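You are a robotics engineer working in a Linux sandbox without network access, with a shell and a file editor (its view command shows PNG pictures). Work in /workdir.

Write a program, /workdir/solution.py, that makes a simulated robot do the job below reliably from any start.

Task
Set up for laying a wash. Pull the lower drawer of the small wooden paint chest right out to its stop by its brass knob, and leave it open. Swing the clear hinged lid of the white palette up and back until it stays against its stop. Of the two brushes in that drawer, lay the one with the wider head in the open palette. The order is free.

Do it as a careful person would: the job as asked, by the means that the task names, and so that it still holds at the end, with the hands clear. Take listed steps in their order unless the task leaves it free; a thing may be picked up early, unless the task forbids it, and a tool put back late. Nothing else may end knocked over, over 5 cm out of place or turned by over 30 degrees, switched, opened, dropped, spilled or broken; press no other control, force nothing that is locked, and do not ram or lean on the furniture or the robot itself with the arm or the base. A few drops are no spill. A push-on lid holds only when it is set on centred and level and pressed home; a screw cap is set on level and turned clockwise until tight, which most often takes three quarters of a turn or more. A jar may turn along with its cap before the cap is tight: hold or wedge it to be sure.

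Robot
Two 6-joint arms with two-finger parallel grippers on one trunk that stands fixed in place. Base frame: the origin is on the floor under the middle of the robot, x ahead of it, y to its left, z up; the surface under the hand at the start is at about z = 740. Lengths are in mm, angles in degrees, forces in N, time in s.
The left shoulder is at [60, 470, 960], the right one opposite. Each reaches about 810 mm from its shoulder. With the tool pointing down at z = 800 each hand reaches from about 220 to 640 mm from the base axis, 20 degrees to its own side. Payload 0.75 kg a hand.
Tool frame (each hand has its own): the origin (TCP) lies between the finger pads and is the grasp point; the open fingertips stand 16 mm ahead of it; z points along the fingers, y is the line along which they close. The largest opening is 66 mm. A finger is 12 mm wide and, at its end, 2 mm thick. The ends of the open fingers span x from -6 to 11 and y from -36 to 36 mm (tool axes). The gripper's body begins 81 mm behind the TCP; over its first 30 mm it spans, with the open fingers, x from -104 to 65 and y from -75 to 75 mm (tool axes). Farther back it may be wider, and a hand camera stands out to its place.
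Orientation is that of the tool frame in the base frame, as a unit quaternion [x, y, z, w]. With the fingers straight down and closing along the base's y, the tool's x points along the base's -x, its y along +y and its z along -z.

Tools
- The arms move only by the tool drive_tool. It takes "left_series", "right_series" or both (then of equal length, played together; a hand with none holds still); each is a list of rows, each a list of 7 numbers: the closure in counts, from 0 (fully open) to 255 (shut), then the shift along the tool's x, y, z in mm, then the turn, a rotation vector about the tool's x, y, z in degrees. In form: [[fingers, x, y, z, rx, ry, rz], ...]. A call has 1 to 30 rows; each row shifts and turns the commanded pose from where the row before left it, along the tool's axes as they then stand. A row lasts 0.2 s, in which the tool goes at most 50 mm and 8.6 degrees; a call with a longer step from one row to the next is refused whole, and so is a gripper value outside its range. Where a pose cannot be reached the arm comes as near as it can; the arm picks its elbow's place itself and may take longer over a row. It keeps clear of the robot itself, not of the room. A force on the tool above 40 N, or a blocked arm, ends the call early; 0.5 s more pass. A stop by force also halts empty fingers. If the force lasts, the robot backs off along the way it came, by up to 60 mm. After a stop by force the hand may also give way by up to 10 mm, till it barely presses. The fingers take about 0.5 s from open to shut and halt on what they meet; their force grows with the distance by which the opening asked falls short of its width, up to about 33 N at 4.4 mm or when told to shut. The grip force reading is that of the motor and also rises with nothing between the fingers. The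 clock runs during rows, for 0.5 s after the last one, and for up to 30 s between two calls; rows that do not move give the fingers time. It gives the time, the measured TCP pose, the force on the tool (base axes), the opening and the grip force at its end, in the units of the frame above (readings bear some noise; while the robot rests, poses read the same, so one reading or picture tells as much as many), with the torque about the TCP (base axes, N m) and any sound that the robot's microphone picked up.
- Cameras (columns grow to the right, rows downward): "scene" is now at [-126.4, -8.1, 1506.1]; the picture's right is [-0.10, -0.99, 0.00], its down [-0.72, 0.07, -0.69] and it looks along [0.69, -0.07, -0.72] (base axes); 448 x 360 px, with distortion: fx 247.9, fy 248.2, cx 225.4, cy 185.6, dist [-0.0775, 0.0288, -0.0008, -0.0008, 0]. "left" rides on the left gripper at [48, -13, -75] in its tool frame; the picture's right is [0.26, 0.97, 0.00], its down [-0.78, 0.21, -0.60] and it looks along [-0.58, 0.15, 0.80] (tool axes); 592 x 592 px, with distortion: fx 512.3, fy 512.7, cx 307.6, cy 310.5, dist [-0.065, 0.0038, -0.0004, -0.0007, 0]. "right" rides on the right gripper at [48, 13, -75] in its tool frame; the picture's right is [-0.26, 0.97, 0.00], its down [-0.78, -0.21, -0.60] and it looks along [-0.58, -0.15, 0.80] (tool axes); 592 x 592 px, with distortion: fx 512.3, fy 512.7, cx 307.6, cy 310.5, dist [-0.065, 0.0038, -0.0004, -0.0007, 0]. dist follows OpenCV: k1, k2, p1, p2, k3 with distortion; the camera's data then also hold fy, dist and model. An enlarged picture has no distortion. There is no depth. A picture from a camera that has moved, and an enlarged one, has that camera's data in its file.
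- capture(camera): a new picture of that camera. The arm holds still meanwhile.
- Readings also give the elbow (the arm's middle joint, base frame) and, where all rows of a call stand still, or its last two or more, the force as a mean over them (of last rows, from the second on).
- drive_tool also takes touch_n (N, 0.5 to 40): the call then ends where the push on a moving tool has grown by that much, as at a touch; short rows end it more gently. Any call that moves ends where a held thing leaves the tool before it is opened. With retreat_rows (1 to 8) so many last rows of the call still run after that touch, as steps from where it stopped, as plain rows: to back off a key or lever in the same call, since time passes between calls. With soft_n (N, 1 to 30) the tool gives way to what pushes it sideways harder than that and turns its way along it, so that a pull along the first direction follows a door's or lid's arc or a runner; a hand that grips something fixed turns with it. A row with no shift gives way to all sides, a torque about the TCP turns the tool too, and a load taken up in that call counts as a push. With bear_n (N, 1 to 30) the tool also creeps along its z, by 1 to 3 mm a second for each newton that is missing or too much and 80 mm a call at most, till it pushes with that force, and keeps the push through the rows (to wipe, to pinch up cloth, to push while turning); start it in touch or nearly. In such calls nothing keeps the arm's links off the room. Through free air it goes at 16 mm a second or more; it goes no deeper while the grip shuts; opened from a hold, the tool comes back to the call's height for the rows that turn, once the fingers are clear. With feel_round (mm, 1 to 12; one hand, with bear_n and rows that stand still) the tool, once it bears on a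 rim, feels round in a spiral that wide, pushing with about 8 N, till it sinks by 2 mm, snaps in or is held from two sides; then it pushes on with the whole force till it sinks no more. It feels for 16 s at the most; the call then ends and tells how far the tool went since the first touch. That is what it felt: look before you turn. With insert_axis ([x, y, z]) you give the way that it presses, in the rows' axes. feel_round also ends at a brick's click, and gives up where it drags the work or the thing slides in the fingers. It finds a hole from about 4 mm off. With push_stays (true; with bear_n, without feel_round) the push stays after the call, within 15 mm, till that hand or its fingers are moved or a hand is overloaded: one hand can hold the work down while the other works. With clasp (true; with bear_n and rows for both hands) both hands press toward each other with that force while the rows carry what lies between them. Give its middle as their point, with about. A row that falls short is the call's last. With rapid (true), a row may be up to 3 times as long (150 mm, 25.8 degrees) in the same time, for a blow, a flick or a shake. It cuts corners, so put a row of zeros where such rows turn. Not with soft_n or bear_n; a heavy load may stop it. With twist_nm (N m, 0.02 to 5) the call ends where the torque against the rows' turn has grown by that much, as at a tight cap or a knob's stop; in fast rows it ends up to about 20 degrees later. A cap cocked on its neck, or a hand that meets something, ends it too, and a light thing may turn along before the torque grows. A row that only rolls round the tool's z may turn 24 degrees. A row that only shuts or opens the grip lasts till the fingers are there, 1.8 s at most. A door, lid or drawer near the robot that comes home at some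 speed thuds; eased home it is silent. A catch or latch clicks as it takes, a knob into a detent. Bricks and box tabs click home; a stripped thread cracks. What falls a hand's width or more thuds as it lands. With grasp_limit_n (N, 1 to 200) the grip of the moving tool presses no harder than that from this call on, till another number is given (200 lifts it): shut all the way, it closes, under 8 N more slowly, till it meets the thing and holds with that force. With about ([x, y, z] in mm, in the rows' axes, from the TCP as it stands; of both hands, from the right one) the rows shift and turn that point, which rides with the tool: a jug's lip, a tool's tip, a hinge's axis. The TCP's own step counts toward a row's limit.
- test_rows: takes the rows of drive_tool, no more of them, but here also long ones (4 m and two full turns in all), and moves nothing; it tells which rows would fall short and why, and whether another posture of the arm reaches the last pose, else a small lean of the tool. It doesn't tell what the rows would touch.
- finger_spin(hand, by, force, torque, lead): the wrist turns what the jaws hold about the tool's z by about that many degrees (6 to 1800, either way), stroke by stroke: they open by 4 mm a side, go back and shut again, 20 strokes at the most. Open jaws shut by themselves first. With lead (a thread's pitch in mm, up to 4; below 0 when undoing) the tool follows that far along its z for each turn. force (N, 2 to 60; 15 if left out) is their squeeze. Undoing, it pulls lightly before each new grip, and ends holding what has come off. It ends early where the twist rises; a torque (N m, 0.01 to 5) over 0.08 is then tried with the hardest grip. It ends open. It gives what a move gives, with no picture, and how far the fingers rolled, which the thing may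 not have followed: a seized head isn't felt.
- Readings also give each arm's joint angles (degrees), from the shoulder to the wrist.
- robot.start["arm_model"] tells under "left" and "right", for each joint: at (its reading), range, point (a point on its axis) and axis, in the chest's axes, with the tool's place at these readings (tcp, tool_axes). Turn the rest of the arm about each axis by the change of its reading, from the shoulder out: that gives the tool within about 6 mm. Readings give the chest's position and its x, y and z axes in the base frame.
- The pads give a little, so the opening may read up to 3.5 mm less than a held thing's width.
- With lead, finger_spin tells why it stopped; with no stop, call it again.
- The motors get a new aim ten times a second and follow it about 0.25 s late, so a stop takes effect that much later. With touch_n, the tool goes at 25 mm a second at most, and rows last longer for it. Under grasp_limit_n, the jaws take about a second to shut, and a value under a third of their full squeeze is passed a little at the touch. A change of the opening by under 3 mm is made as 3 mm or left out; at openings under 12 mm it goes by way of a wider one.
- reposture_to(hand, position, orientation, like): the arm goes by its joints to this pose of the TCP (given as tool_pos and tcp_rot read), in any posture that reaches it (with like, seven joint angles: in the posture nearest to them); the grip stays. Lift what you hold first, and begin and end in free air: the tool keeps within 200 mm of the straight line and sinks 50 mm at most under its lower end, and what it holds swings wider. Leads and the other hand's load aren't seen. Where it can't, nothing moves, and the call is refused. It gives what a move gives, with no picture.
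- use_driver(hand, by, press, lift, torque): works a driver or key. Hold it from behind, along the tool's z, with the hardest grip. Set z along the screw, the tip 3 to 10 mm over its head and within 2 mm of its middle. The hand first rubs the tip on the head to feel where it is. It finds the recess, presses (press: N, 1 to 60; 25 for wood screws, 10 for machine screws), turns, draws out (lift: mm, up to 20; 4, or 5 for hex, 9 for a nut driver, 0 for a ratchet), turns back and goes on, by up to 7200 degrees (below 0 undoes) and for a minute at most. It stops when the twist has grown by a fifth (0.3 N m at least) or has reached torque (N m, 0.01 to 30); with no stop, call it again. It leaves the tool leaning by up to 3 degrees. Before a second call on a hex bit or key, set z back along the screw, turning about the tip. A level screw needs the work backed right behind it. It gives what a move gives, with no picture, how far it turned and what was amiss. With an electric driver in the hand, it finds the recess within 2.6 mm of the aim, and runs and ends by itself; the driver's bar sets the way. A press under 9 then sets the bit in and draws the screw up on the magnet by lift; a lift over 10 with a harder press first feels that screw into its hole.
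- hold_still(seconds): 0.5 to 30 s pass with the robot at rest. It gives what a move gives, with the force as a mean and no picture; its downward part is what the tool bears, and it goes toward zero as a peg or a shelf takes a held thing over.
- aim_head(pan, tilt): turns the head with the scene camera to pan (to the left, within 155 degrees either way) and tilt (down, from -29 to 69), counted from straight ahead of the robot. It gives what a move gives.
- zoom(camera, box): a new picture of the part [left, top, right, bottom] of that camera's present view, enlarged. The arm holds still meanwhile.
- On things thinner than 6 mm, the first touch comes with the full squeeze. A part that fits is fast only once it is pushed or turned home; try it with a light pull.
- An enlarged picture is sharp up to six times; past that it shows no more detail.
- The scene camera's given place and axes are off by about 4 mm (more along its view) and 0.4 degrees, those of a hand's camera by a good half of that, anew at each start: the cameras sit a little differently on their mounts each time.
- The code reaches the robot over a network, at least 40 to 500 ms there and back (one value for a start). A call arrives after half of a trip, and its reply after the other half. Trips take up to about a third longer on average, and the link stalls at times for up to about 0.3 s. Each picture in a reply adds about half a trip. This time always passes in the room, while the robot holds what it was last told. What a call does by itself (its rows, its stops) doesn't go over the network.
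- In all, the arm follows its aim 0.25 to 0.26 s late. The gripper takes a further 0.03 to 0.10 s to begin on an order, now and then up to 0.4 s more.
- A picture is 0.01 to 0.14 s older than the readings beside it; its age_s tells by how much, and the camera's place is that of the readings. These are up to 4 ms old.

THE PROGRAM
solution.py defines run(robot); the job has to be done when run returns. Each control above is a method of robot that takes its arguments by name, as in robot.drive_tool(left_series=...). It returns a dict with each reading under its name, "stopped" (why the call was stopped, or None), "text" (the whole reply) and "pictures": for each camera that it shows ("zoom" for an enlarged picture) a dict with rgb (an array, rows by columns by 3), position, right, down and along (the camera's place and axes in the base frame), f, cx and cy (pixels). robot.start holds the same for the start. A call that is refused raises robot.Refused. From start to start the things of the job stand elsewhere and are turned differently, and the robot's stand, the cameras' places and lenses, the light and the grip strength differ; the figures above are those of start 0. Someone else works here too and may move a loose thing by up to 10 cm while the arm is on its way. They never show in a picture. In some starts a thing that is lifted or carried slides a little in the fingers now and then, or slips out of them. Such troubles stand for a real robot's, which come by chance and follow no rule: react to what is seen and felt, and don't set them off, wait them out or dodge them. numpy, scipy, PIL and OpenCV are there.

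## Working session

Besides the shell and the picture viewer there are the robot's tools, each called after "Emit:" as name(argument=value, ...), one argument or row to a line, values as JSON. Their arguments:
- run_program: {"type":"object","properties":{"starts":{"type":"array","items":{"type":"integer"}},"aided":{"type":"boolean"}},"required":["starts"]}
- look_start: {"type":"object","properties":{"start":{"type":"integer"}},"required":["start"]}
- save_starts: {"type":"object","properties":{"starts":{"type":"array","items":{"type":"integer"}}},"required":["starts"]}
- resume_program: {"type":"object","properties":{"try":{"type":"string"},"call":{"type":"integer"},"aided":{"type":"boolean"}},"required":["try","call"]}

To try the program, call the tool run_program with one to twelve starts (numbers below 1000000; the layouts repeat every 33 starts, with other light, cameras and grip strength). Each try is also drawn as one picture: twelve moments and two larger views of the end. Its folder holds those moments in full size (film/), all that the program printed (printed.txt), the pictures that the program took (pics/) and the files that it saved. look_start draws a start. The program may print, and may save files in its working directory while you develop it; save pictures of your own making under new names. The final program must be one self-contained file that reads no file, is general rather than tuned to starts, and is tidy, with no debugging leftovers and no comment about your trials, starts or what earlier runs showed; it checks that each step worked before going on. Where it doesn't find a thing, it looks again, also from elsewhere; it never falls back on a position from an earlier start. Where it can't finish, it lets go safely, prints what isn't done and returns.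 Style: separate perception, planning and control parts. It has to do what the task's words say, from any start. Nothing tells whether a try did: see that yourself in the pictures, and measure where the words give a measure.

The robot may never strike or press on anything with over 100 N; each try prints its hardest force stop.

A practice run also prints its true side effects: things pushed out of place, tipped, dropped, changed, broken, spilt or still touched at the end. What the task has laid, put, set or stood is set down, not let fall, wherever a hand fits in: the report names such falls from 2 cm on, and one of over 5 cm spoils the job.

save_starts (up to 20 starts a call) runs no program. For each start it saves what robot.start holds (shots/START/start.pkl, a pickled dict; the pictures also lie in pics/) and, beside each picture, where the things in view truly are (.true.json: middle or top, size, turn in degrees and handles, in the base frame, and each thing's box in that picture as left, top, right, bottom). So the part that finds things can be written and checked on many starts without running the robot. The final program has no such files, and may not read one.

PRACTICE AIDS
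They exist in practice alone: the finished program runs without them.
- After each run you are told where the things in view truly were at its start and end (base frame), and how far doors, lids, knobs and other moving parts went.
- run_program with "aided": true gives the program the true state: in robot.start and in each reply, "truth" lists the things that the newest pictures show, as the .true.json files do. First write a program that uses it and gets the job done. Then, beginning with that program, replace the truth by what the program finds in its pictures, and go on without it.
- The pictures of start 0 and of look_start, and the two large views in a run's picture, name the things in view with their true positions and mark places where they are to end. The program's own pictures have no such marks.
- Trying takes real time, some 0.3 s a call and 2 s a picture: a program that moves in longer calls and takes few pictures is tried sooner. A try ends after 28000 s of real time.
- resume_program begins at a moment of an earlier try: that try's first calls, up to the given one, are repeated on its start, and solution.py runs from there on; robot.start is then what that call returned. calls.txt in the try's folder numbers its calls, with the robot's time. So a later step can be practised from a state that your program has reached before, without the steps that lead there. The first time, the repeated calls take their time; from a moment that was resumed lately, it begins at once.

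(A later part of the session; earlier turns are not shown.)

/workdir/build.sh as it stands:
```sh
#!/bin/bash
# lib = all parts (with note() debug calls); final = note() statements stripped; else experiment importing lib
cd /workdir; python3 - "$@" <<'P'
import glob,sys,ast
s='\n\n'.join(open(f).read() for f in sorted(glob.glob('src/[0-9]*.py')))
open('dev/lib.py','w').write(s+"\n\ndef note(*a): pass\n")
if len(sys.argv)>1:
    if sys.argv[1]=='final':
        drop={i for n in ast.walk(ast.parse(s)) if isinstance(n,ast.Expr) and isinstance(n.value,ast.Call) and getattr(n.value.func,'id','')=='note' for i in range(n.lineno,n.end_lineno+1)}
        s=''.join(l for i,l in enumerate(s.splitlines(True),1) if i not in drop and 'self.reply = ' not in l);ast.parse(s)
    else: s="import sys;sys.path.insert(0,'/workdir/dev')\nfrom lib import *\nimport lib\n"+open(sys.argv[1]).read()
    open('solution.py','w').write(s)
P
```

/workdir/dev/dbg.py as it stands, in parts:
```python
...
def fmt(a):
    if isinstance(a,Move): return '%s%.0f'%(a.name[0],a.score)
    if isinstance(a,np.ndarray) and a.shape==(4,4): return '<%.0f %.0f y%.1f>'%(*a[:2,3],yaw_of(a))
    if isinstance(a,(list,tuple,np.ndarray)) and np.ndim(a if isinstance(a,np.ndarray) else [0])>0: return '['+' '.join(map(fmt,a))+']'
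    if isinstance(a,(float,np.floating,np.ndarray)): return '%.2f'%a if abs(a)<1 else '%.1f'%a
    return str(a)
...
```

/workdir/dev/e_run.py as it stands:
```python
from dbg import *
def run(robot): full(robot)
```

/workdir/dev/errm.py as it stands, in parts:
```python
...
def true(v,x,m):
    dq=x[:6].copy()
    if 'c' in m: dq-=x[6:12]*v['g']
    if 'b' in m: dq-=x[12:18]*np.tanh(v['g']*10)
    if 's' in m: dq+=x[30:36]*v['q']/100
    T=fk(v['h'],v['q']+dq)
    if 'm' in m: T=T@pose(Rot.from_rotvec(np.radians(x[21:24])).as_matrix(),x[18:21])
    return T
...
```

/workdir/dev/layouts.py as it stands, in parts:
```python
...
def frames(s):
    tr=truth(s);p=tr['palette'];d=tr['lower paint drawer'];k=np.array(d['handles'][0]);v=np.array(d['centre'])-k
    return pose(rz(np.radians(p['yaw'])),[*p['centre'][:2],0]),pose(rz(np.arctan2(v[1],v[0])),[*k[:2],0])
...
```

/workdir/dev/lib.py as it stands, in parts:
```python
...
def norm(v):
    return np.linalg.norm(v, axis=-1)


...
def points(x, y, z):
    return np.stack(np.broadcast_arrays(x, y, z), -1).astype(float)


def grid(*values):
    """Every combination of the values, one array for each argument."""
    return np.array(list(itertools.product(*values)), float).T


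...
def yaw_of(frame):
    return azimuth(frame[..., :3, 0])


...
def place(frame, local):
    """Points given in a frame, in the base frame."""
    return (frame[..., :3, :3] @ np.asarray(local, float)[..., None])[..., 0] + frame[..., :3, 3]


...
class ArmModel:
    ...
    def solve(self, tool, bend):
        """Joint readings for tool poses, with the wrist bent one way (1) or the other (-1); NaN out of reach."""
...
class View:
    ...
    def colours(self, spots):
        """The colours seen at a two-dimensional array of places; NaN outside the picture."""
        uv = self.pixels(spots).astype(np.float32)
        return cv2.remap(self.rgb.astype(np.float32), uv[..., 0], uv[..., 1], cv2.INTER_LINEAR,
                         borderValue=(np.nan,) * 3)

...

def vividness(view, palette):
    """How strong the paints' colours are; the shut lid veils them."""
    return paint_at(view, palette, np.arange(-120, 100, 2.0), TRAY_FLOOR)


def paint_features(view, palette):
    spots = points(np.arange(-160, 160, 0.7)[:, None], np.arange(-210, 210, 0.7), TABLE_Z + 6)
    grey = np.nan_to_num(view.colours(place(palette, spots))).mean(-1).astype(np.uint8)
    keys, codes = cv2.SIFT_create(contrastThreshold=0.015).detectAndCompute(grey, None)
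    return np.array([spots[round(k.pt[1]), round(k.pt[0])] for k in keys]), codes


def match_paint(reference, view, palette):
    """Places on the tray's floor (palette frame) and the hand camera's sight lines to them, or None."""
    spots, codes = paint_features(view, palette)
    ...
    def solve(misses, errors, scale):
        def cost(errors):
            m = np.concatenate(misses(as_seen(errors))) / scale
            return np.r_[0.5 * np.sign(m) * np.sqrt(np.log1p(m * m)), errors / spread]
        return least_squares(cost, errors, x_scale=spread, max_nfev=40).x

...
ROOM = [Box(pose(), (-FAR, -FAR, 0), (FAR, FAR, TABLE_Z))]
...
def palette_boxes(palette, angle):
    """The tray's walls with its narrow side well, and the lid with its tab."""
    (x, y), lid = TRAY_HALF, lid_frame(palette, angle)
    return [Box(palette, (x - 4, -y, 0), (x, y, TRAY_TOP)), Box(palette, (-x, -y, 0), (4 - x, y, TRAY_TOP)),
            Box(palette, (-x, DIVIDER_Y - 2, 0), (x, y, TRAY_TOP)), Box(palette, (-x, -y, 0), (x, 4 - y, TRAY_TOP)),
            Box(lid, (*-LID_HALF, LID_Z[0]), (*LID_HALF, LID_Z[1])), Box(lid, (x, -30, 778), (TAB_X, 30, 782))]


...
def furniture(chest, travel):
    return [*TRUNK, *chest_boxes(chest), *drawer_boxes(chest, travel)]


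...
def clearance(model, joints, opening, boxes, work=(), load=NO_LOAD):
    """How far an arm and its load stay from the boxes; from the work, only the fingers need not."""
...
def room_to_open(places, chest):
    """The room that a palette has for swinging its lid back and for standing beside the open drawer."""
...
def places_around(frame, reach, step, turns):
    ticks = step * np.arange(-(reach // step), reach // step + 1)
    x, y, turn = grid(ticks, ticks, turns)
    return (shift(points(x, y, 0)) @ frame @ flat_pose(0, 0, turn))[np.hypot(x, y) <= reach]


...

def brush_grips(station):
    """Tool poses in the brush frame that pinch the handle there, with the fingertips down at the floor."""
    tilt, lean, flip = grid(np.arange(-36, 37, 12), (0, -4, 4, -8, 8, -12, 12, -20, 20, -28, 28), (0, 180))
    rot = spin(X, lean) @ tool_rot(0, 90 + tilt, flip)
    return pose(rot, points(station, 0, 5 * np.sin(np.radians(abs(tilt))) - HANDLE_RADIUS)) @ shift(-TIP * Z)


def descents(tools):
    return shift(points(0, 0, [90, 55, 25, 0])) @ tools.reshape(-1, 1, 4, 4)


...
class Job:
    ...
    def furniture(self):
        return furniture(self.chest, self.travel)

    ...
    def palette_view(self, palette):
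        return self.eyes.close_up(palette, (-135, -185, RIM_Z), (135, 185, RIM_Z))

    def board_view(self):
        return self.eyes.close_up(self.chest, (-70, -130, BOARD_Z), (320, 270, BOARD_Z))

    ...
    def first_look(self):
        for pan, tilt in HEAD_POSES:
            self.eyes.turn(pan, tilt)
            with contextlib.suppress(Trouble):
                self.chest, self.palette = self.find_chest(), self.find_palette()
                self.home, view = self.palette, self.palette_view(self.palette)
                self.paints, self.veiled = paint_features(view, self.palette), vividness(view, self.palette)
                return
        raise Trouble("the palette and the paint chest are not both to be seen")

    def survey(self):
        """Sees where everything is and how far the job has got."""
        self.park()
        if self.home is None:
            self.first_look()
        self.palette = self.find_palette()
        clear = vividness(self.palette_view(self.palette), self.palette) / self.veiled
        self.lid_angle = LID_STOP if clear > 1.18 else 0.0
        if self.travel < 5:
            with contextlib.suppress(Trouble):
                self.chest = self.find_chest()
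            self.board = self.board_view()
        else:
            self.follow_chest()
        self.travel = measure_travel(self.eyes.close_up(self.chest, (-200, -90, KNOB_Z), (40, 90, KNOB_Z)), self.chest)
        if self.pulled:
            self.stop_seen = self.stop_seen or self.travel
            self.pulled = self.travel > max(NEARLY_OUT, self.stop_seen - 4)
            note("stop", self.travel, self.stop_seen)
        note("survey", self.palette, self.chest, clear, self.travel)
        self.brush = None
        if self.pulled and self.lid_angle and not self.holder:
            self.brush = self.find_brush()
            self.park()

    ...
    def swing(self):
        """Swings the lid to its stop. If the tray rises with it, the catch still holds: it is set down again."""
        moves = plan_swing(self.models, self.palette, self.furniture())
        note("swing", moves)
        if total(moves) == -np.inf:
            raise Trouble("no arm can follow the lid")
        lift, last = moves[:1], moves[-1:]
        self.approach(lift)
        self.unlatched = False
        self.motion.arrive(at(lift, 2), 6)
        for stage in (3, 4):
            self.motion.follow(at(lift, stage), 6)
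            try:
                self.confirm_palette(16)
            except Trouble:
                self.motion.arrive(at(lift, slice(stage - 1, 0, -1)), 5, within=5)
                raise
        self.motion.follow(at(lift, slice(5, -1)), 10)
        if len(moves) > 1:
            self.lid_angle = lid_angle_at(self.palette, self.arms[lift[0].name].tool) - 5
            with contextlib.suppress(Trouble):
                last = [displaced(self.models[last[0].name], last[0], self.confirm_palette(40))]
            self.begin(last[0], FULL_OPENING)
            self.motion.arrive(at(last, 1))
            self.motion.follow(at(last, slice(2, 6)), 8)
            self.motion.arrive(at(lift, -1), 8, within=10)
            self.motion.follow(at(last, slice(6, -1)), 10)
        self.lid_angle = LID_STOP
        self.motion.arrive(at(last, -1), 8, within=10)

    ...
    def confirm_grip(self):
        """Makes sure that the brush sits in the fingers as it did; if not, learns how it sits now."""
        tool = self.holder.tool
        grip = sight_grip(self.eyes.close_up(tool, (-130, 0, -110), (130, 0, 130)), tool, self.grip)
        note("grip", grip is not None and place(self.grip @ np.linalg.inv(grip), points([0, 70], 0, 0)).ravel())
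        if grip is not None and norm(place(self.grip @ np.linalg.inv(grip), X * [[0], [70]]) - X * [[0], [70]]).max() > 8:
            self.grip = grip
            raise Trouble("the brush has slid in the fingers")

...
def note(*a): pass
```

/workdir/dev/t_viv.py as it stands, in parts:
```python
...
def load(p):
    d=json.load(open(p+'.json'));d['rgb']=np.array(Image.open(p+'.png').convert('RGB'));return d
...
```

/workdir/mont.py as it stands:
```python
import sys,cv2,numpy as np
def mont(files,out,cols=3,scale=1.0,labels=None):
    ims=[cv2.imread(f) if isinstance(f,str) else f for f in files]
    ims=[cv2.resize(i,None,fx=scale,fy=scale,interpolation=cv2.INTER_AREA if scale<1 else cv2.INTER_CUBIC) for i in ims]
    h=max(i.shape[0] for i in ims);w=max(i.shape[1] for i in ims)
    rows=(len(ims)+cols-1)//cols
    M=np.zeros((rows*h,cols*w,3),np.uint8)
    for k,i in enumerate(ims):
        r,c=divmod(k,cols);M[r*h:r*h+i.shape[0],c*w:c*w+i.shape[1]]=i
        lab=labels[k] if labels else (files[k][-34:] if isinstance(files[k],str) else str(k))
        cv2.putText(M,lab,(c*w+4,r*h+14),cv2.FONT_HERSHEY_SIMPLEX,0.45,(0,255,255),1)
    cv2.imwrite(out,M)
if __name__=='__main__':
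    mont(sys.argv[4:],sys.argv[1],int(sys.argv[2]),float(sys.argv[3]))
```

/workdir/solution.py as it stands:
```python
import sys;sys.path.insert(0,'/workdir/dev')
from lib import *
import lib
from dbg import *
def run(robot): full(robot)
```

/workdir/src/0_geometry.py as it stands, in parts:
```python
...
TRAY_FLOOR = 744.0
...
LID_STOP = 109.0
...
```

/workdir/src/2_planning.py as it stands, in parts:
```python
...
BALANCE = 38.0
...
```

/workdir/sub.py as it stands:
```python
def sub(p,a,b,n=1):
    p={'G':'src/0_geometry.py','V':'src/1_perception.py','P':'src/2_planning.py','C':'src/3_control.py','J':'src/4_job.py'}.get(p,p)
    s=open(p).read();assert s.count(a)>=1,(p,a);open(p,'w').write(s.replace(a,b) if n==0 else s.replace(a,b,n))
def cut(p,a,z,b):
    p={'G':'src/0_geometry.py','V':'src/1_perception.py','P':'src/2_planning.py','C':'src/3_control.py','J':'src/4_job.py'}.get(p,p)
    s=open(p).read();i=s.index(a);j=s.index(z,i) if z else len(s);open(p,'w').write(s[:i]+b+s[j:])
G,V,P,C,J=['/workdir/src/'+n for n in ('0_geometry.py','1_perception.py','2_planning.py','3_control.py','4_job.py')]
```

```bash
cd /workdir && cat > /tmp/p.py <<'EOF'
import sys; sys.path.insert(0,'/workdir')
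from sub import *
cut(V,"def vividness(view, palette):","def paint_features(",'''def vividness(view, palette):
    """How strong the colour is at each place on the tray's floor."""
    spots = place(palette, points(np.arange(-80, 81.0), np.arange(-125, 100.0)[:, None], TRAY_FLOOR + 2))
    return np.log(cv2.GaussianBlur(np.nan_to_num(view.colours(spots)), (0, 0), 3) + 15).std(-1)


def is_unveiled(now, veiled):
    """Whether most of the paints are more vivid than they were under the shut lid."""
    paints = veiled > np.percentile(veiled, 60)
    note("clear", 0.1 * np.median(now[paints] / veiled[paints]) * 1000)
    return np.median(now[paints] / veiled[paints]) > 1.08


''')
sub(J,'''                self.home, view = self.palette, self.palette_view(self.palette)
                self.paints, self.veiled = paint_features(view, self.palette), vividness(view, self.palette)
''','''                self.home, self.paints = self.palette, paint_features(self.palette_view(self.palette), self.palette)
''')
sub(J,'''        clear = vividness(self.palette_view(self.palette), self.palette) / self.veiled
        self.lid_angle = LID_STOP if clear > 1.18 else 0.0
''','''        if self.veiled is not None:
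            self.lid_angle = LID_STOP if is_unveiled(self.paint_colours(), self.veiled) else 0.0
''')
sub(J,'self.palette, self.chest, clear, self.travel)','self.palette, self.chest, self.lid_angle, self.travel)')
sub(J,'''    def board_view(self):''','''    def paint_colours(self):
        return vividness(self.palette_view(self.palette), self.palette)

    def board_view(self):''')
sub(J,'''        lift, last = moves[:1], moves[-1:]
''','''        lift, last = moves[:1], moves[-1:]
        self.veiled = self.paint_colours()
''')
cut(J,'''        if grip is not None and norm(place(self.grip''','''            self.grip = grip
            raise''','''        if grip is not None and has_slid(self.grip, grip):
''')
sub(P,'''def brush_grips(station):''','''def has_slid(before, now):
    """Whether two grips differ by enough to make another hand miss the handle."""
    stations = points([BALANCE - 32, BALANCE + 32], 0, 0)
    return (abs(place(before @ np.linalg.inv(now), stations) - stations) > [14, 8, 8]).any()


def brush_grips(station):''')
EOF
python3 /tmp/p.py; grep -v "^confirm l\|^share\|^travel\|^brush [0-9.]* $\|^pulling" runs/070_start119/notes.txt | head -50 | cut -c1-160;  grep -v "^confirm\|^share\|^travel\|^brush [0-9.]* $" runs/070_start117/notes.txt | sed -n '/^knob/,/^brush/p' | cut -c1-160; cat nt.sh
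```

```text
survey <448 178 y-1.9> <728 -248 y5.3> 1.00 0.00 #16 
confirm 0.95 0.06 0.10 
cal 0.89 
survey <448 178 y-1.9> <727 -248 y5.3> 1.00 -2.0 #54 
confirm 0.95 0.08 0.15 
cal 0.93 
survey <448 178 y-1.9> <727 -248 y5.3> 1.0 -1.0 #95 
shove <448 178 y34.1> [l21 r24] 
confirm 0.73 0.15 0.12 
miss 3.5 35.5 1.2 
TROUBLE a hand is held up on its way <unlatch shove clasp approach arrive> #101 
miss 36.0 20 
survey <454 90 y-10.0> <727 -248 y5.3> 0.99 -2.0 #116 
shove <454 90 y26.0> [l16 r24] 
confirm 0.73 0.11 0.23 
confirm 0.83 0.35 0.19 
survey <453 89 y25.6> <727 -248 y5.3> 0.92 -1.0 #148 
pry [l21 r24] 20.0 [61.7 87.8] 
confirm 0.94 0.07 0.73 
confirm 0.94 0.14 0.49 
tilt 3.4 
survey <451 89 y25.8> <727 -248 y5.3> 0.93 -1.0 #186 
pry [l16 r24] 28.0 [65.5 88.0] 
confirm 0.94 0.17 0.51 
confirm 0.94 0.12 0.60 
survey <452 89 y26.7> <727 -248 y5.3> 1.1 -1.0 #219 
shove <452 150 y20.1> [l23 r24] 
confirm 0.94 0.10 0.67 
confirm 0.94 0.13 0.67 
survey <452 149 y20.8> <727 -248 y5.3> 1.1 -1.0 #250 
swing [l15] 
confirm 0.95 0.02 0.28 
confirm 0.94 0.05 0.33 
confirm 0.93 1.0 0.85 
confirm 0.95 0.90 0.98 
survey <453 149 y21.1> <727 -248 y5.3> 1.3 -2.0 #283 
confirm 0.95 0.09 0.57 
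knob r22 [1.4 -2.7 -3.0] 
TROUBLE stopped in row 8 (right hand): the held thing left the tool; the comma <pull draw_to_stop follow _send> #301 
survey <453 149 y21.1> <728 -249 y5.3> 1.3 0.00 #314 
confirm 0.95 0.09 0.46 
knob r22 [3.3 -2.0 -3.3] 
stop 157.0 157.0 
survey <453 149 y21.1> <723 -250 y5.3> 1.3 157.0 #354 
brush 756.0 [<656 -226 y-84.0> 21.0] [<704 -232 y-82.0> 13.0] 
sight 0.52 -0.01 
pick r-0 -1.0 
floor [-3.6 -1.4 -0.46] 
hold right 10.3 
hold right 9.3 
knob r27 [3.1 -3.1 -0.75] 
pulling 2 23.9 0.00 21.0 
pulling 3 67.4 0.00 21.0 
pulling 4 114.4 0.00 20.8 
pulling 5 152.9 0.00 20.8 
pulling 6 156.0 0.00 20.8 
pulling 7 163.6 0.00 16.0 
pulling 8 163.9 1.00 16.0 
TROUBLE stopped in row 5 (right hand): the held thing left the tool; the comma <pull draw_to_stop follow _send> #180 
survey <468 77 y-172.6> <621 -294 y5.0> 1.3 155.0 #191 
knob r30 [5.3 -4.0 -0.50] 
pulling 2 152.0 0.00 20.8 
pulling 3 151.8 0.00 20.5 
pulling 4 151.6 0.00 20.5 
pulling 5 151.5 0.00 19.5 
pulling 6 152.0 0.00 19.5 
pulling 7 151.7 2.0 19.5 
stop 155.0 155.0 
survey <468 77 y-172.6> <618 -294 y5.0> 1.3 155.0 #229 
brush 756.0 [<553 -270 y-84.0> 28.2] [<600 -277 y-84.0> 15.0] 
#!/bin/bash
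for r in "$@"; do echo "== $r"; grep -v '^share\|^travel\|^cal\|^stop\|^meet\|^lay\|^hold\|^confirm\|^sight\|^pulling' runs/$r/notes.txt | tail -n +3 | sed 's/^survey \(<[^>]*>\).*#/S\1#/;s/ 756 / /;s/ t0 / /;s/the force on the tool passed its limit/force/' | cut -c1-140 | head -${N:-60}; done
```

```bash
cd /workdir && cat dev/t_plan.py; ls shots | tr '\n' ' '; for s in 6 8; do python3 -c "
import json,glob
for t in json.load(open(glob.glob('shots/$s/pics/*scene.true.json')[0])): print(t)
" | cut -c1-300; done; python3 mont.py v/m.png 2 1.5 shots/6/pics/*scene.png shots/8/pics/*scene.png
```

```text
from lib import *
from layouts import frames
import sys,time,os;F=float(os.environ.get("F",16))
ms={n:ArmModel(n) for n in SIDES}
sc=lambda mv:' '.join('%s%.0f'%(m.name[0],m.score) for m in mv)
rel=lambda a,b:'(%4.0f %4.0f %3.0f)'%(*(a-b)[:2,3],wrap(yaw_of(a)-yaw_of(b)))
def one(s):
    p,c=frames(s);B=[*TRUNK,*chest_boxes(c),*drawer_boxes(c,0)];t=time.time()
    o='%2d %4.0f %4.0f %4.0f '%(s,*p[:2,3],yaw_of(p))
    try:
        e=plan_open_place(ms,p,p,c,B);o+='end'+rel(e,p)
        y=plan_pry_place(ms,p,e,c,B,F);o+=' pry'+rel(y,p)
        e=plan_open_place(ms,y,p,c,B);o+=' end'+rel(e,p)+' d%.0f room%.0f'%(apart(e,p)[0],room_to_open(e,c))
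        o+=' | pry '+sc(plan_pry(ms,y,B,F))+" e"+str([int(m.joints[2:-2,2].min()) for m in plan_pry(ms,y,B,F)])+(lambda r:' %s '%('DRAWER1' if r[0] else 'lid1')+sc(r[1]))(plan_opening(ms,e,c))
        for a,b in ((p,y),(y,e)):
            if sum(apart(a,b))>1:o+=' shove '+sc(plan_shove(ms,a,b,B))
    except Trouble as x: o+=' '+str(x)
    return o+' %.0fs'%(time.time()-t)
if __name__=='__main__':
    from multiprocessing import Pool
    for r in Pool(2).imap(one,[int(a) for a in sys.argv[1:]] or range(33)): print(r,flush=True)
0 1 10 11 12 13 14 15 16 17 18 19 2 20 21 22 23 24 25 26 27 28 29 3 30 31 32 4 5 6 7 8 9 time_s
things
time_s
things
```

View /workdir/v/m.png

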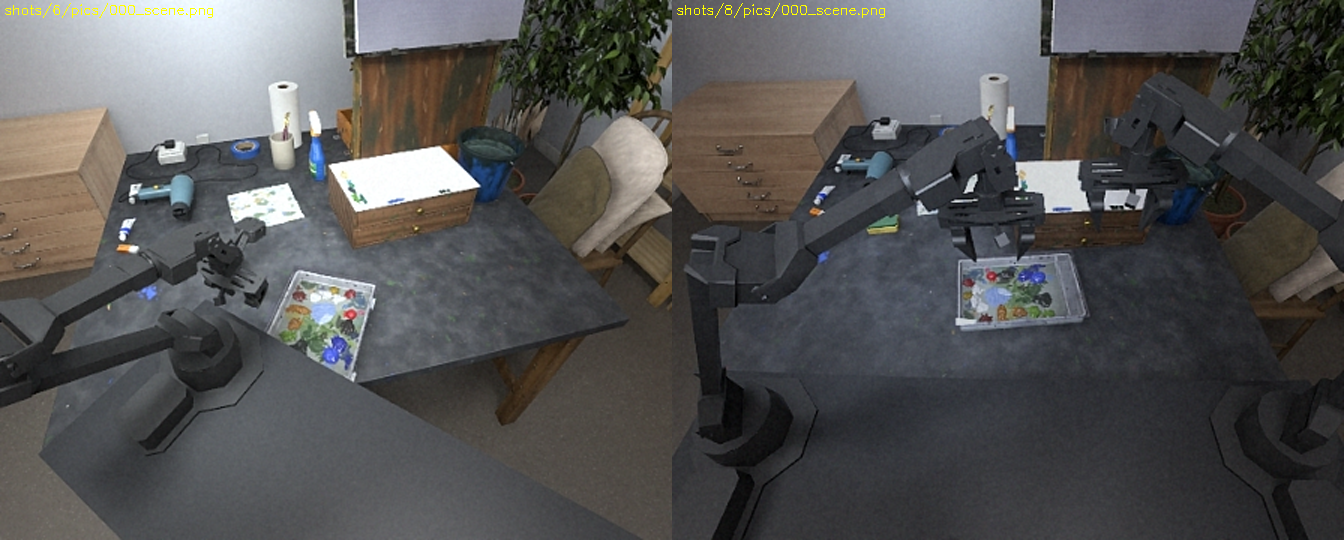

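```bash
cd /workdir && ./build.sh && for s in 6 8; do python3 -c "
import json,glob
for t in json.load(open(glob.glob('shots/$s/pics/*scene.true.json')[0]))['things']: print(t)
" | cut -c1-260; done; cd dev; python3 - <<'EOF'
from lib import *
from layouts import frames
for s in range(33):
    p,c=frames(s);print(s,p[:2,3].round(),yaw_of(p).round(),c[:2,3].round(),yaw_of(c).round(),end=' | ')
for s in (6,8):
    p,c=frames(s)
    pl=places_around(p,49,3,np.arange(-29,30,2));r=room_to_open(pl,c);i=r.argmax();print('\n',s,r.max(),pl[i][:2,3],yaw_of(pl[i]))
EOF
```

```text
{'name': 'lower paint drawer', 'centre': [796.0, 385.0, 769.0], 'handles': [[726.0, 303.0, 781.0]], 'moves': 'slides', 'axis': [-0.65, -0.76, 0.0], 'now': 0.0, 'shut_open': [0.0, 155.0], 'box': [238, 137, 313, 164]}
{'name': 'palette lid', 'centre': [290.0, 368.0, 784.0], 'handles': [[256.0, 481.0, 780.0]], 'moves': 'turns', 'axis': [0.96, 0.29, 0.0], 'pivot': [324.0, 257.0, 753.0], 'now': -0.0, 'shut_open': [0.0, 109.0], 'box': [176, 177, 251, 253]}
{'name': 'palette', 'centre': [291.0, 366.0, 756.0], 'size': [214.0, 312.0, 33.0], 'yaw': 107.0, 'tilt': 0, 'foot_top_z': [740.0, 773.0], 'box': [178, 180, 250, 254]}
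{'name': 'lower paint drawer', 'centre': [734.0, -191.0, 769.0], 'handles': [[627.0, -200.0, 781.0]], 'moves': 'slides', 'axis': [-1.0, -0.08, 0.0], 'now': 0.0, 'shut_open': [0.0, 155.0], 'box': [239, 151, 315, 165]}
{'name': 'palette lid', 'centre': [462.0, -12.0, 784.0], 'handles': [[345.0, -24.0, 780.0]], 'moves': 'turns', 'axis': [-0.11, 0.99, 0.0], 'pivot': [577.0, 1.0, 753.0], 'now': -0.0, 'shut_open': [0.0, 109.0], 'box': [189, 166, 279, 218]}
{'name': 'palette', 'centre': [465.0, -11.0, 756.0], 'size': [214.0, 312.0, 33.0], 'yaw': -174.0, 'tilt': 0, 'foot_top_z': [740.0, 773.0], 'box': [190, 169, 276, 221]}
0 [447. -77.] 175.0 [ 727. -300.] 5.0 | 1 [419. 103.] -55.0 [ 627. -299.] 5.0 | 2 [389. 111.] -172.0 [ 677. -250.] 5.0 | 3 [392. 180.] -113.0 [ 627. -250.] 5.0 | 4 [339.  19.] -178.0 [ 677. -300.] 5.0 | 5 [396. 215.] -65.0 [ 577. -250.] 5.0 | 6 [291. 366.] 107.0 [726. 303.] 50.0 | 7 [405. 181.] 90.0 [ 677. -200.] 5.0 | 8 [465. -11.] -174.0 [ 627. -200.] 5.0 | 9 [405.  29.] 107.0 [ 627. -249.] 5.0 | 10 [450.  -7.] -70.0 [ 727. -249.] 5.0 | 11 [508. 201.] -87.0 [ 727. -250.] 5.0 | 12 [397. 143.] -161.0 [ 627. -299.] 5.0 | 13 [387. 103.] 32.0 [ 627. -200.] 5.0 | 14 [414.  99.] 28.0 [ 627. -300.] 5.0 | 15 [416. 220.] -128.0 [ 677. -200.] 5.0 | 16 [404.  32.] -110.0 [ 677. -250.] 5.0 | 17 [380.  44.] -93.0 [ 677. -350.] 5.0 | 18 [471.  76.] -173.0 [ 627. -300.] 5.0 | 19 [458.  18.] 28.0 [ 677. -299.] 5.0 | 20 [448. 180.] -2.0 [ 727. -250.] 5.0 | 21 [371. -26.] 12.0 [ 627. -250.] 5.0 | 22 [396.  18.] -141.0 [ 677. -200.] 5.0 | 23 [414.  -7.] -11.0 [ 627. -249.] 5.0 | 24 [407. 151.] -106.0 [ 677. -250.] 5.0 | 25 [429.  17.] 27.0 [ 677. -200.] 5.0 | 26 [391. -35.] -90.0 [ 677. -250.] 5.0 | 27 [403. 207.] -142.0 [ 627. -250.] 5.0 | 28 [410. 170.] 174.0 [ 677. -200.] 5.0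 | 29 [475. 156.] -65.0 [ 677. -250.] 5.0 | 30 [408.  72.] 3.0 [ 677. -249.] 5.0 | 31 [555. 159.] -62.0 [ 727. -250.] 5.0 | 32 [444. 138.] 83.0 [ 677. -200.] 5.0 | 
 6 0.9999999999999716 [339. 357.] 90.0

 8 -82.74070937967413 [450.  -2.] -174.99999999999997
```

```bash
cd /workdir && ./build.sh dev/e_run.py
```

```text
(no output)
```

Emit:
run_program(
  starts=[125,126,127,128,129,130,131,132,141,146,133,135],
)

```text
start 125: the program ran to its end; ended at 905 s after 293 calls; force stops 0; side effects: none; picture: runs/071_start125/film.png
truly, at the start (base frame, mm): lower paint drawer middle [785.0, -240.0, 769.0], slid to 0.0 (shut 0.0, open 155.0); palette lid middle [391.0, -38.0, 784.0], turned to -0.0 degrees (shut 0.0, open 109.0); palette middle [391.0, -35.0, 756.0], turned -90.0 degrees
truly, at the end (base frame, mm): lower paint drawer middle [629.0, -255.0, 769.0], slid to 153.5 (shut 0.0, open 155.0); palette lid middle [408.0, 156.0, 853.0], turned to 109.0 degrees (shut 0.0, open 109.0); wide wash brush middle [346.0, -19.0, 751.0], turned 2.0 degrees; palette middle [362.0, -18.0, 756.0], turned -105.0 degrees
truly, parts that move: lower paint drawer slides from 0 (shut) to 155 (open) mm: 0 at the start, 0 to 155 on the way, 153.5 at the end; palette lid turns from 0 (shut) to 109 (open) degrees: -0 at the start, -0 to 109 on the way, 109 at the end; upper paint drawer slides from 0 (shut) to 155 (open) mm: 0 at the start, 0 to 0 on the way, 0 at the end; bucket handle turns from -36 (shut) to 100 (open) degrees: -36 at the start, -36 to -36 on the way, -36 at the end
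Done.

start 126: the program ran to its end; ended at 699 s after 253 calls; force stops 0; side effects: none; picture: runs/071_start126/film.png
truly, at the start (base frame, mm): lower paint drawer middle [734.0, -241.0, 769.0], slid to 0.0 (shut 0.0, open 155.0); palette lid middle [401.0, 205.0, 784.0], turned to -0.0 degrees (shut 0.0, open 109.0); palette middle [403.0, 207.0, 756.0], turned -142.0 degrees
truly, at the end (base frame, mm): lower paint drawer middle [580.0, -255.0, 769.0], slid to 153.1 (shut 0.0, open 155.0); palette lid middle [545.0, 320.0, 853.0], turned to 109.0 degrees (shut 0.0, open 109.0); wide wash brush middle [398.0, 222.0, 750.0], turned 144.0 degrees; palette middle [403.0, 208.0, 756.0], turned -142.0 degrees
truly, parts that move: lower paint drawer slides from 0 (shut) to 155 (open) mm: 0 at the start, 0 to 155 on the way, 153.1 at the end; palette lid turns from 0 (shut) to 109 (open) degrees: -0 at the start, -0 to 109 on the way, 109 at the end; upper paint drawer slides from 0 (shut) to 155 (open) mm: 0 at the start, 0 to 0 on the way, 0 at the end
Done.

start 127: the program ran to its end; ended at 970 s after 344 calls; force stops 1, the hardest at 44 N; side effects: none; picture: runs/071_start127/film.png
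truly, at the start (base frame, mm): lower paint drawer middle [785.0, -190.0, 769.0], slid to 0.0 (shut 0.0, open 155.0); palette lid middle [407.0, 170.0, 784.0], turned to -0.0 degrees (shut 0.0, open 109.0); palette middle [410.0, 170.0, 756.0], turned 174.0 degrees
truly, at the end (base frame, mm): lower paint drawer middle [630.0, -206.0, 769.0], slid to 153.8 (shut 0.0, open 155.0); palette lid middle [603.0, 215.0, 853.0], turned to 109.0 degrees (shut 0.0, open 109.0); wide wash brush middle [420.0, 212.0, 752.0], turned 127.0 degrees; palette middle [424.0, 192.0, 756.0], turned -173.0 degrees
truly, parts that move: lower paint drawer slides from 0 (shut) to 155 (open) mm: 0 at the start, 0 to 155 on the way, 153.8 at the end; palette lid turns from 0 (shut) to 109 (open) degrees: -0 at the start, -0 to 109 on the way, 109 at the end; upper paint drawer slides from 0 (shut) to 155 (open) mm: 0 at the start, 0 to 0 on the way, 0 at the end
Trouble: stopped in row 11 (left hand): the force on the tool passed its limit at 44 N (the readings are from after the stop); the commanded pose is now the measured one
Done.

start 128: the program ran to its end; ended at 903 s after 314 calls; force stops 0; side effects: none; picture: runs/071_start128/film.png
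truly, at the start (base frame, mm): lower paint drawer middle [784.0, -241.0, 769.0], slid to 0.0 (shut 0.0, open 155.0); palette lid middle [476.0, 153.0, 784.0], turned to -0.0 degrees (shut 0.0, open 109.0); palette middle [475.0, 156.0, 756.0], turned -65.0 degrees
truly, at the end (base frame, mm): lower paint drawer middle [629.0, -256.0, 769.0], slid to 154.3 (shut 0.0, open 155.0); palette lid middle [400.0, 321.0, 853.0], turned to 109.0 degrees (shut 0.0, open 109.0); wide wash brush middle [461.0, 149.0, 750.0], turned 173.0 degrees; palette middle [475.0, 157.0, 756.0], turned -65.0 degrees
truly, parts that move: lower paint drawer slides from 0 (shut) to 155 (open) mm: 0 at the start, 0 to 155 on the way, 154.3 at the end; palette lid turns from 0 (shut) to 109 (open) degrees: -0 at the start, -0 to 109 on the way, 109 at the end; upper paint drawer slides from 0 (shut) to 155 (open) mm: 0 at the start, 0 to 0 on the way, 0 at the end
Trouble: stopped in row 6 (right hand): the held thing left the tool; the commanded pose is now the measured one
Done.

start 129: the program ran to its end; ended at 833 s after 283 calls; force stops 0; side effects: none; picture: runs/071_start129/film.png
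truly, at the start (base frame, mm): lower paint drawer middle [784.0, -241.0, 769.0], slid to 0.0 (shut 0.0, open 155.0); palette lid middle [411.0, 72.0, 784.0], turned to -0.0 degrees (shut 0.0, open 109.0); palette middle [408.0, 72.0, 756.0], turned 3.0 degrees
truly, at the end (base frame, mm): lower paint drawer middle [627.0, -255.0, 769.0], slid to 154.9 (shut 0.0, open 155.0); palette lid middle [231.0, 34.0, 853.0], turned to 109.0 degrees (shut 0.0, open 109.0); wide wash brush middle [403.0, 64.0, 751.0], turned -90.0 degrees; palette middle [406.0, 76.0, 756.0], turned 13.0 degrees
truly, parts that move: lower paint drawer slides from 0 (shut) to 155 (open) mm: 0 at the start, 0 to 155 on the way, 154.9 at the end; palette lid turns from 0 (shut) to 109 (open) degrees: -0 at the start, -0 to 109 on the way, 109 at the end; upper paint drawer slides from 0 (shut) to 155 (open) mm: 0 at the start, 0 to 0 on the way, 0 at the end
Done.

start 130: the program ran to its end; ended at 863 s after 279 calls; force stops 1, the hardest at 40 N; side effects: none; picture: runs/071_start130/film.png
truly, at the start (base frame, mm): lower paint drawer middle [834.0, -241.0, 769.0], slid to 0.0 (shut 0.0, open 155.0); palette lid middle [556.0, 156.0, 784.0], turned to -0.0 degrees (shut 0.0, open 109.0); palette middle [555.0, 159.0, 756.0], turned -62.0 degrees
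truly, at the end (base frame, mm): lower paint drawer middle [677.0, -254.0, 769.0], slid to 153.7 (shut 0.0, open 155.0); palette lid middle [483.0, 322.0, 853.0], turned to 109.0 degrees (shut 0.0, open 109.0); wide wash brush middle [557.0, 150.0, 750.0], turned 173.0 degrees; palette middle [564.0, 161.0, 756.0], turned -63.0 degrees
truly, parts that move: lower paint drawer slides from 0 (shut) to 155 (open) mm: 0 at the start, 0 to 155 on the way, 153.7 at the end; palette lid turns from 0 (shut) to 109 (open) degrees: -0 at the start, -0 to 109 on the way, 109 at the end; upper paint drawer slides from 0 (shut) to 155 (open) mm: 0 at the start, 0 to 0 on the way, 0 at the end
Trouble: stopped in row 7 (right hand): the force on the tool passed its limit at 40 N (the readings are from after the stop); the commanded pose is now the measured one
Done.

start 131: the program ran to its end; ended at 985 s after 327 calls; force stops 0; side effects: none; picture: runs/071_start131/film.png
truly, at the start (base frame, mm): lower paint drawer middle [784.0, -191.0, 769.0], slid to 0.0 (shut 0.0, open 155.0); palette lid middle [444.0, 141.0, 784.0], turned to -0.0 degrees (shut 0.0, open 109.0); palette middle [444.0, 138.0, 756.0], turned 83.0 degrees
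truly, at the end (base frame, mm): lower paint drawer middle [630.0, -206.0, 769.0], slid to 153.4 (shut 0.0, open 155.0); palette lid middle [482.0, -25.0, 853.0], turned to 109.0 degrees (shut 0.0, open 109.0); wide wash brush middle [446.0, 148.0, 750.0], turned 165.0 degrees; palette middle [432.0, 148.0, 756.0], turned 106.0 degrees
truly, parts that move: lower paint drawer slides from 0 (shut) to 155 (open) mm: 0 at the start, 0 to 155 on the way, 153.4 at the end; palette lid turns from 0 (shut) to 109 (open) degrees: -0 at the start, -0 to 109 on the way, 109 at the end; upper paint drawer slides from 0 (shut) to 155 (open) mm: 0 at the start, 0 to 0 on the way, 0 at the end
Done.

start 132: the program ran to its end; ended at 723 s after 370 calls; force stops 0; side effects: none; picture: runs/071_start132/film.png
truly, at the start (base frame, mm): lower paint drawer middle [835.0, -290.0, 769.0], slid to 0.0 (shut 0.0, open 155.0); palette lid middle [444.0, -77.0, 784.0], turned to -0.0 degrees (shut 0.0, open 109.0); palette middle [447.0, -77.0, 756.0], turned 175.0 degrees
truly, at the end (base frame, mm): lower paint drawer middle [676.0, -304.0, 769.0], slid to 155.0 (shut 0.0, open 155.0); palette lid middle [577.0, -124.0, 853.0], turned to 109.0 degrees (shut 0.0, open 109.0); wide wash brush middle [665.0, -251.0, 762.0], turned -84.0 degrees; palette middle [408.0, -59.0, 756.0], turned 159.0 degrees
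truly, parts that move: lower paint drawer slides from 0 (shut) to 155 (open) mm: 0 at the start, 0 to 155 on the way, 155 at the end; palette lid turns from 0 (shut) to 109 (open) degrees: -0 at the start, -0 to 109 on the way, 109 at the end; upper paint drawer slides from 0 (shut) to 155 (open) mm: 0 at the start, 0 to 0 on the way, 0 at the end
Trouble: no hand can get at the brush
Trouble: no hand can get at the brush
Trouble: no hand can get at the brush
Trouble: no hand can get at the brush
Trouble: no hand can get at the brush
Trouble: no hand can get at the brush
Trouble: no hand can get at the brush
Trouble: no hand can get at the brush
Trouble: no hand can get at the brush
Trouble: no hand can get at the brush
Trouble: no hand can get at the brush
Trouble: no hand can get at the brush
Trouble: no hand can get at the brush
Trouble: no hand can get at the brush
Trouble: no hand can get at the brush
Trouble: no hand can get at the brush
Trouble: no hand can get at the brush
Trouble: no hand can get at the brush
Trouble: no hand can get at the brush
Trouble: no hand can get at the brush
Not done: the wide brush is not in the palette

start 141: the program ran to its end; ended at 788 s after 272 calls; force stops 0; side effects: none; picture: runs/071_start141/film.png
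truly, at the start (base frame, mm): lower paint drawer middle [735.0, -240.0, 769.0], slid to 0.0 (shut 0.0, open 155.0); palette lid middle [404.0, 32.0, 784.0], turned to -0.0 degrees (shut 0.0, open 109.0); palette middle [405.0, 29.0, 756.0], turned 107.0 degrees
truly, at the end (base frame, mm): lower paint drawer middle [578.0, -255.0, 769.0], slid to 154.2 (shut 0.0, open 155.0); palette lid middle [477.0, -84.0, 853.0], turned to 109.0 degrees (shut 0.0, open 109.0); wide wash brush middle [394.0, 84.0, 750.0], turned -117.0 degrees; palette middle [378.0, 67.0, 756.0], turned 123.0 degrees
truly, parts that move: lower paint drawer slides from 0 (shut) to 155 (open) mm: 0 at the start, 0 to 155 on the way, 154.2 at the end; palette lid turns from 0 (shut) to 109 (open) degrees: -0 at the start, -0 to 109 on the way, 109 at the end; upper paint drawer slides from 0 (shut) to 155 (open) mm: 0 at the start, 0 to 0 on the way, 0 at the end
Done.

start 146: the program ran to its end; ended at 708 s after 268 calls; force stops 0; side effects: none; picture: runs/071_start146/film.png
truly, at the start (base frame, mm): lower paint drawer middle [734.0, -291.0, 769.0], slid to 0.0 (shut 0.0, open 155.0); palette lid middle [417.0, 100.0, 784.0], turned to -0.0 degrees (shut 0.0, open 109.0); palette middle [414.0, 99.0, 756.0], turned 28.0 degrees
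truly, at the end (base frame, mm): lower paint drawer middle [579.0, -304.0, 769.0], slid to 153.8 (shut 0.0, open 155.0); palette lid middle [250.0, 34.0, 853.0], turned to 109.0 degrees (shut 0.0, open 109.0); wide wash brush middle [421.0, 77.0, 750.0], turned -70.0 degrees; palette middle [419.0, 95.0, 756.0], turned 20.0 degrees
truly, parts that move: lower paint drawer slides from 0 (shut) to 155 (open) mm: 0 at the start, 0 to 155 on the way, 153.8 at the end; palette lid turns from 0 (shut) to 109 (open) degrees: -0 at the start, -0 to 109 on the way, 109 at the end; upper paint drawer slides from 0 (shut) to 155 (open) mm: 0 at the start, 0 to 0 on the way, 0 at the end; dryer switch slides from 0 (shut) to 12 (open) mm: 0 at the start, 0 to 0 on the way, 0 at the end
Done.

start 133: the program ran to its end; ended at 836 s after 302 calls; force stops 0; side effects: none; picture: runs/071_start133/film.png
truly, at the start (base frame, mm): lower paint drawer middle [735.0, -290.0, 769.0], slid to 0.0 (shut 0.0, open 155.0); palette lid middle [421.0, 101.0, 784.0], turned to -0.0 degrees (shut 0.0, open 109.0); palette middle [419.0, 103.0, 756.0], turned -55.0 degrees
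truly, at the end (base frame, mm): lower paint drawer middle [578.0, -305.0, 769.0], slid to 155.0 (shut 0.0, open 155.0); palette lid middle [335.0, 257.0, 853.0], turned to 109.0 degrees (shut 0.0, open 109.0); wide wash brush middle [439.0, 75.0, 752.0], turned 39.0 degrees; palette middle [433.0, 106.0, 756.0], turned -57.0 degrees
truly, parts that move: lower paint drawer slides from 0 (shut) to 155 (open) mm: 0 at the start, 0 to 155 on the way, 155 at the end; palette lid turns from 0 (shut) to 109 (open) degrees: -0 at the start, -0 to 109 on the way, 109 at the end; upper paint drawer slides from 0 (shut) to 155 (open) mm: 0 at the start, 0 to 0 on the way, 0 at the end
Done.

start 135: the program ran to its end; ended at 804 s after 298 calls; force stops 0; side effects: none; picture: runs/071_start135/film.png
truly, at the start (base frame, mm): lower paint drawer middle [734.0, -241.0, 769.0], slid to 0.0 (shut 0.0, open 155.0); palette lid middle [391.0, 177.0, 784.0], turned to -0.0 degrees (shut 0.0, open 109.0); palette middle [392.0, 180.0, 756.0], turned -113.0 degrees
truly, at the end (base frame, mm): lower paint drawer middle [575.0, -256.0, 769.0], slid to 154.6 (shut 0.0, open 155.0); palette lid middle [501.0, 331.0, 853.0], turned to 109.0 degrees (shut 0.0, open 109.0); wide wash brush middle [392.0, 189.0, 750.0], turned 143.0 degrees; palette middle [396.0, 184.0, 756.0], turned -126.0 degrees
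truly, parts that move: lower paint drawer slides from 0 (shut) to 155 (open) mm: 0 at the start, 0 to 155 on the way, 154.6 at the end; palette lid turns from 0 (shut) to 109 (open) degrees: -0 at the start, -0 to 109 on the way, 109 at the end; upper paint drawer slides from 0 (shut) to 155 (open) mm: 0 at the start, 0 to 0 on the way, 0 at the end; easel frame turns from 0 (shut) to 7 (open) degrees: 0 at the start, 0 to 0 on the way, 0 at the end
Done.
```

```bash
cd /workdir; N=16 ./nt.sh 071_start132; grep -h "^pick" runs/0{64,70,71}_*/notes.txt | cut -d' ' -f2 | tr '\n' ' '; ls runs/071_start132/*.pkl | tr '\n' ' '; cat > dev/t_pick.py <<'EOF'
import sys,glob
from dbg import *
def last(run,k=-1):
    pk=sorted(glob.glob('/workdir/runs/'+run+'/job*.pkl'),key=lambda f:int(f.split('job')[1][:-4]));return pickle.load(open(pk[k],'rb'))
if __name__=='__main__':
    d,ms=last('071_start132');m=ms['right'];print(m.offsets,m.shoulder,fmt(d['brush']),fmt(d['chest']))
    B=[*furniture(d['chest'],d['travel']),*palette_boxes(d['palette'],d['lid_angle'])]
    tilt,lean,flip=grid(np.arange(-36, 37, 12), (0, -4, 4, -8, 8, -12, 12, -20, 20, -28, 28), (0, 180))
    g=brush_grips(BALANCE);q=m.solve(descents(d['brush']@g),1)
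    for i in range(len(g)):
        if not np.isnan(q[i]).any():
            c=[clearance(m,q[i],24,[b],ROOM).min() for b in B]
            if min(c)>-12: print(tilt[i],lean[i],flip[i],q[i][-1],'%.1f'%min(c),np.argmin(c))
EOF
cd dev; python3 t_pick.py
```

```text
== 071_start132
S<454 -77 y175.5>#81 
pry [l14 r22] 20.0 [118.2 60.6] 
S<452 -76 y175.6>#117 
shove <418 -61 y159.5> [l21 r22] 
S<415 -60 y159.3>#147 
knob r15 [-0.15 -1.3 -2.9] 
S<415 -60 y159.3>#178 
swing [r17] 
clear 132.2 
S<415 -59 y159.2>#207 
brush 756.0 [<670 -222 y-84.0> 21.4] [<713 -282 y-84.0> 13.0] 
TROUBLE no hand can get at the brush <move_brush pick plan_pick> #208 
clear 132.0 
S<415 -60 y159.2>#215 
brush 756.0 [<670 -222 y-84.0> 22.0] [<713 -282 y-84.0> 13.0] 
TROUBLE no hand can get at the brush <move_brush pick plan_pick> #216 
r9 r10 r9 r11 r10 r7 r6 r2 r1 r7 r9 r2 r8 r8 r9 r9 r9 r6 r5 r8 r-0 r9 r9 r9 r10 r9 r9 r8 r9 r9 r10 r4 r9 r7 r10 r8 r7 runs/071_start132/job117.pkl runs/071_start132/job147.pkl runs/071_start132/job17.pkl runs/071_start132/job178.pkl runs/071_start132/job207.pkl runs/071_start132/job215.pkl runs/071_start132/job223.pkl runs/071_start132/job231.pkl runs/071_start132/job239.pkl runs/071_start132/job247.pkl runs/071_start132/job255.pkl runs/071_start132/job263.pkl runs/071_start132/job271.pkl runs/071_start132/job279.pkl runs/071_start132/job287.pkl runs/071_start132/job295.pkl runs/071_start132/job303.pkl runs/071_start132/job311.pkl runs/071_start132/job319.pkl runs/071_start132/job327.pkl runs/071_start132/job335.pkl runs/071_start132/job343.pkl runs/071_start132/job351.pkl runs/071_start132/job359.pkl runs/071_start132/job367.pkl runs/071_start132/job47.pkl runs/071_start132/job81.pkl [-0.3  0.   0.1  0.9 -0.8 -2. ] [  65.7 -471.6  959.4] <670 -222 y-84.0> <731 -299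 y5.0>
12.0 12.0 0.0 [16.2 66.3 35.3  9.9 65.5 97.2] 1.1 6
12.0 12.0 180.0 [ 16.2  66.3  35.3   9.9  65.5 -82.8] -2.9 6
12.0 20.0 0.0 [16.7 58.1 53.7 10.4 47.7 94.1] 0.4 18
12.0 20.0 180.0 [ 16.7  58.1  53.7  10.4  47.7 -85.9] -1.5 18
12.0 28.0 0.0 [17.2 53.4 65.7 11.9 32.6 90.7] -7.4 18
24.0 12.0 0.0 [12.  66.3 37.8 24.5 64.5 86.2] -7.0 6
24.0 12.0 180.0 [ 12.   66.3  37.8  24.5  64.5 -93.8] -6.7 6
24.0 20.0 0.0 [12.3 59.  54.3 28.9 49.1 77.2] 0.8 10
24.0 20.0 180.0 [  12.3   59.    54.3   28.9   49.1 -102.8] -5.6 10
24.0 28.0 0.0 [12.6 54.7 65.5 37.  36.3 65.5] -4.0 10
24.0 28.0 180.0 [  12.6   54.7   65.5   37.    36.3 -114.5] -8.0 10
36.0 12.0 0.0 [ 8.2 69.5 35.5 38.2 68.  76.8] -2.8 5
36.0 12.0 180.0 [   8.2   69.5   35.5   38.2   68.  -103.2] -9.9 6
36.0 20.0 0.0 [ 8.3 62.6 51.2 44.2 55.4 64.1] -10.5 10
36.0 28.0 0.0 [ 8.4 58.5 61.7 53.3 45.8 49.8] -11.0 10
```

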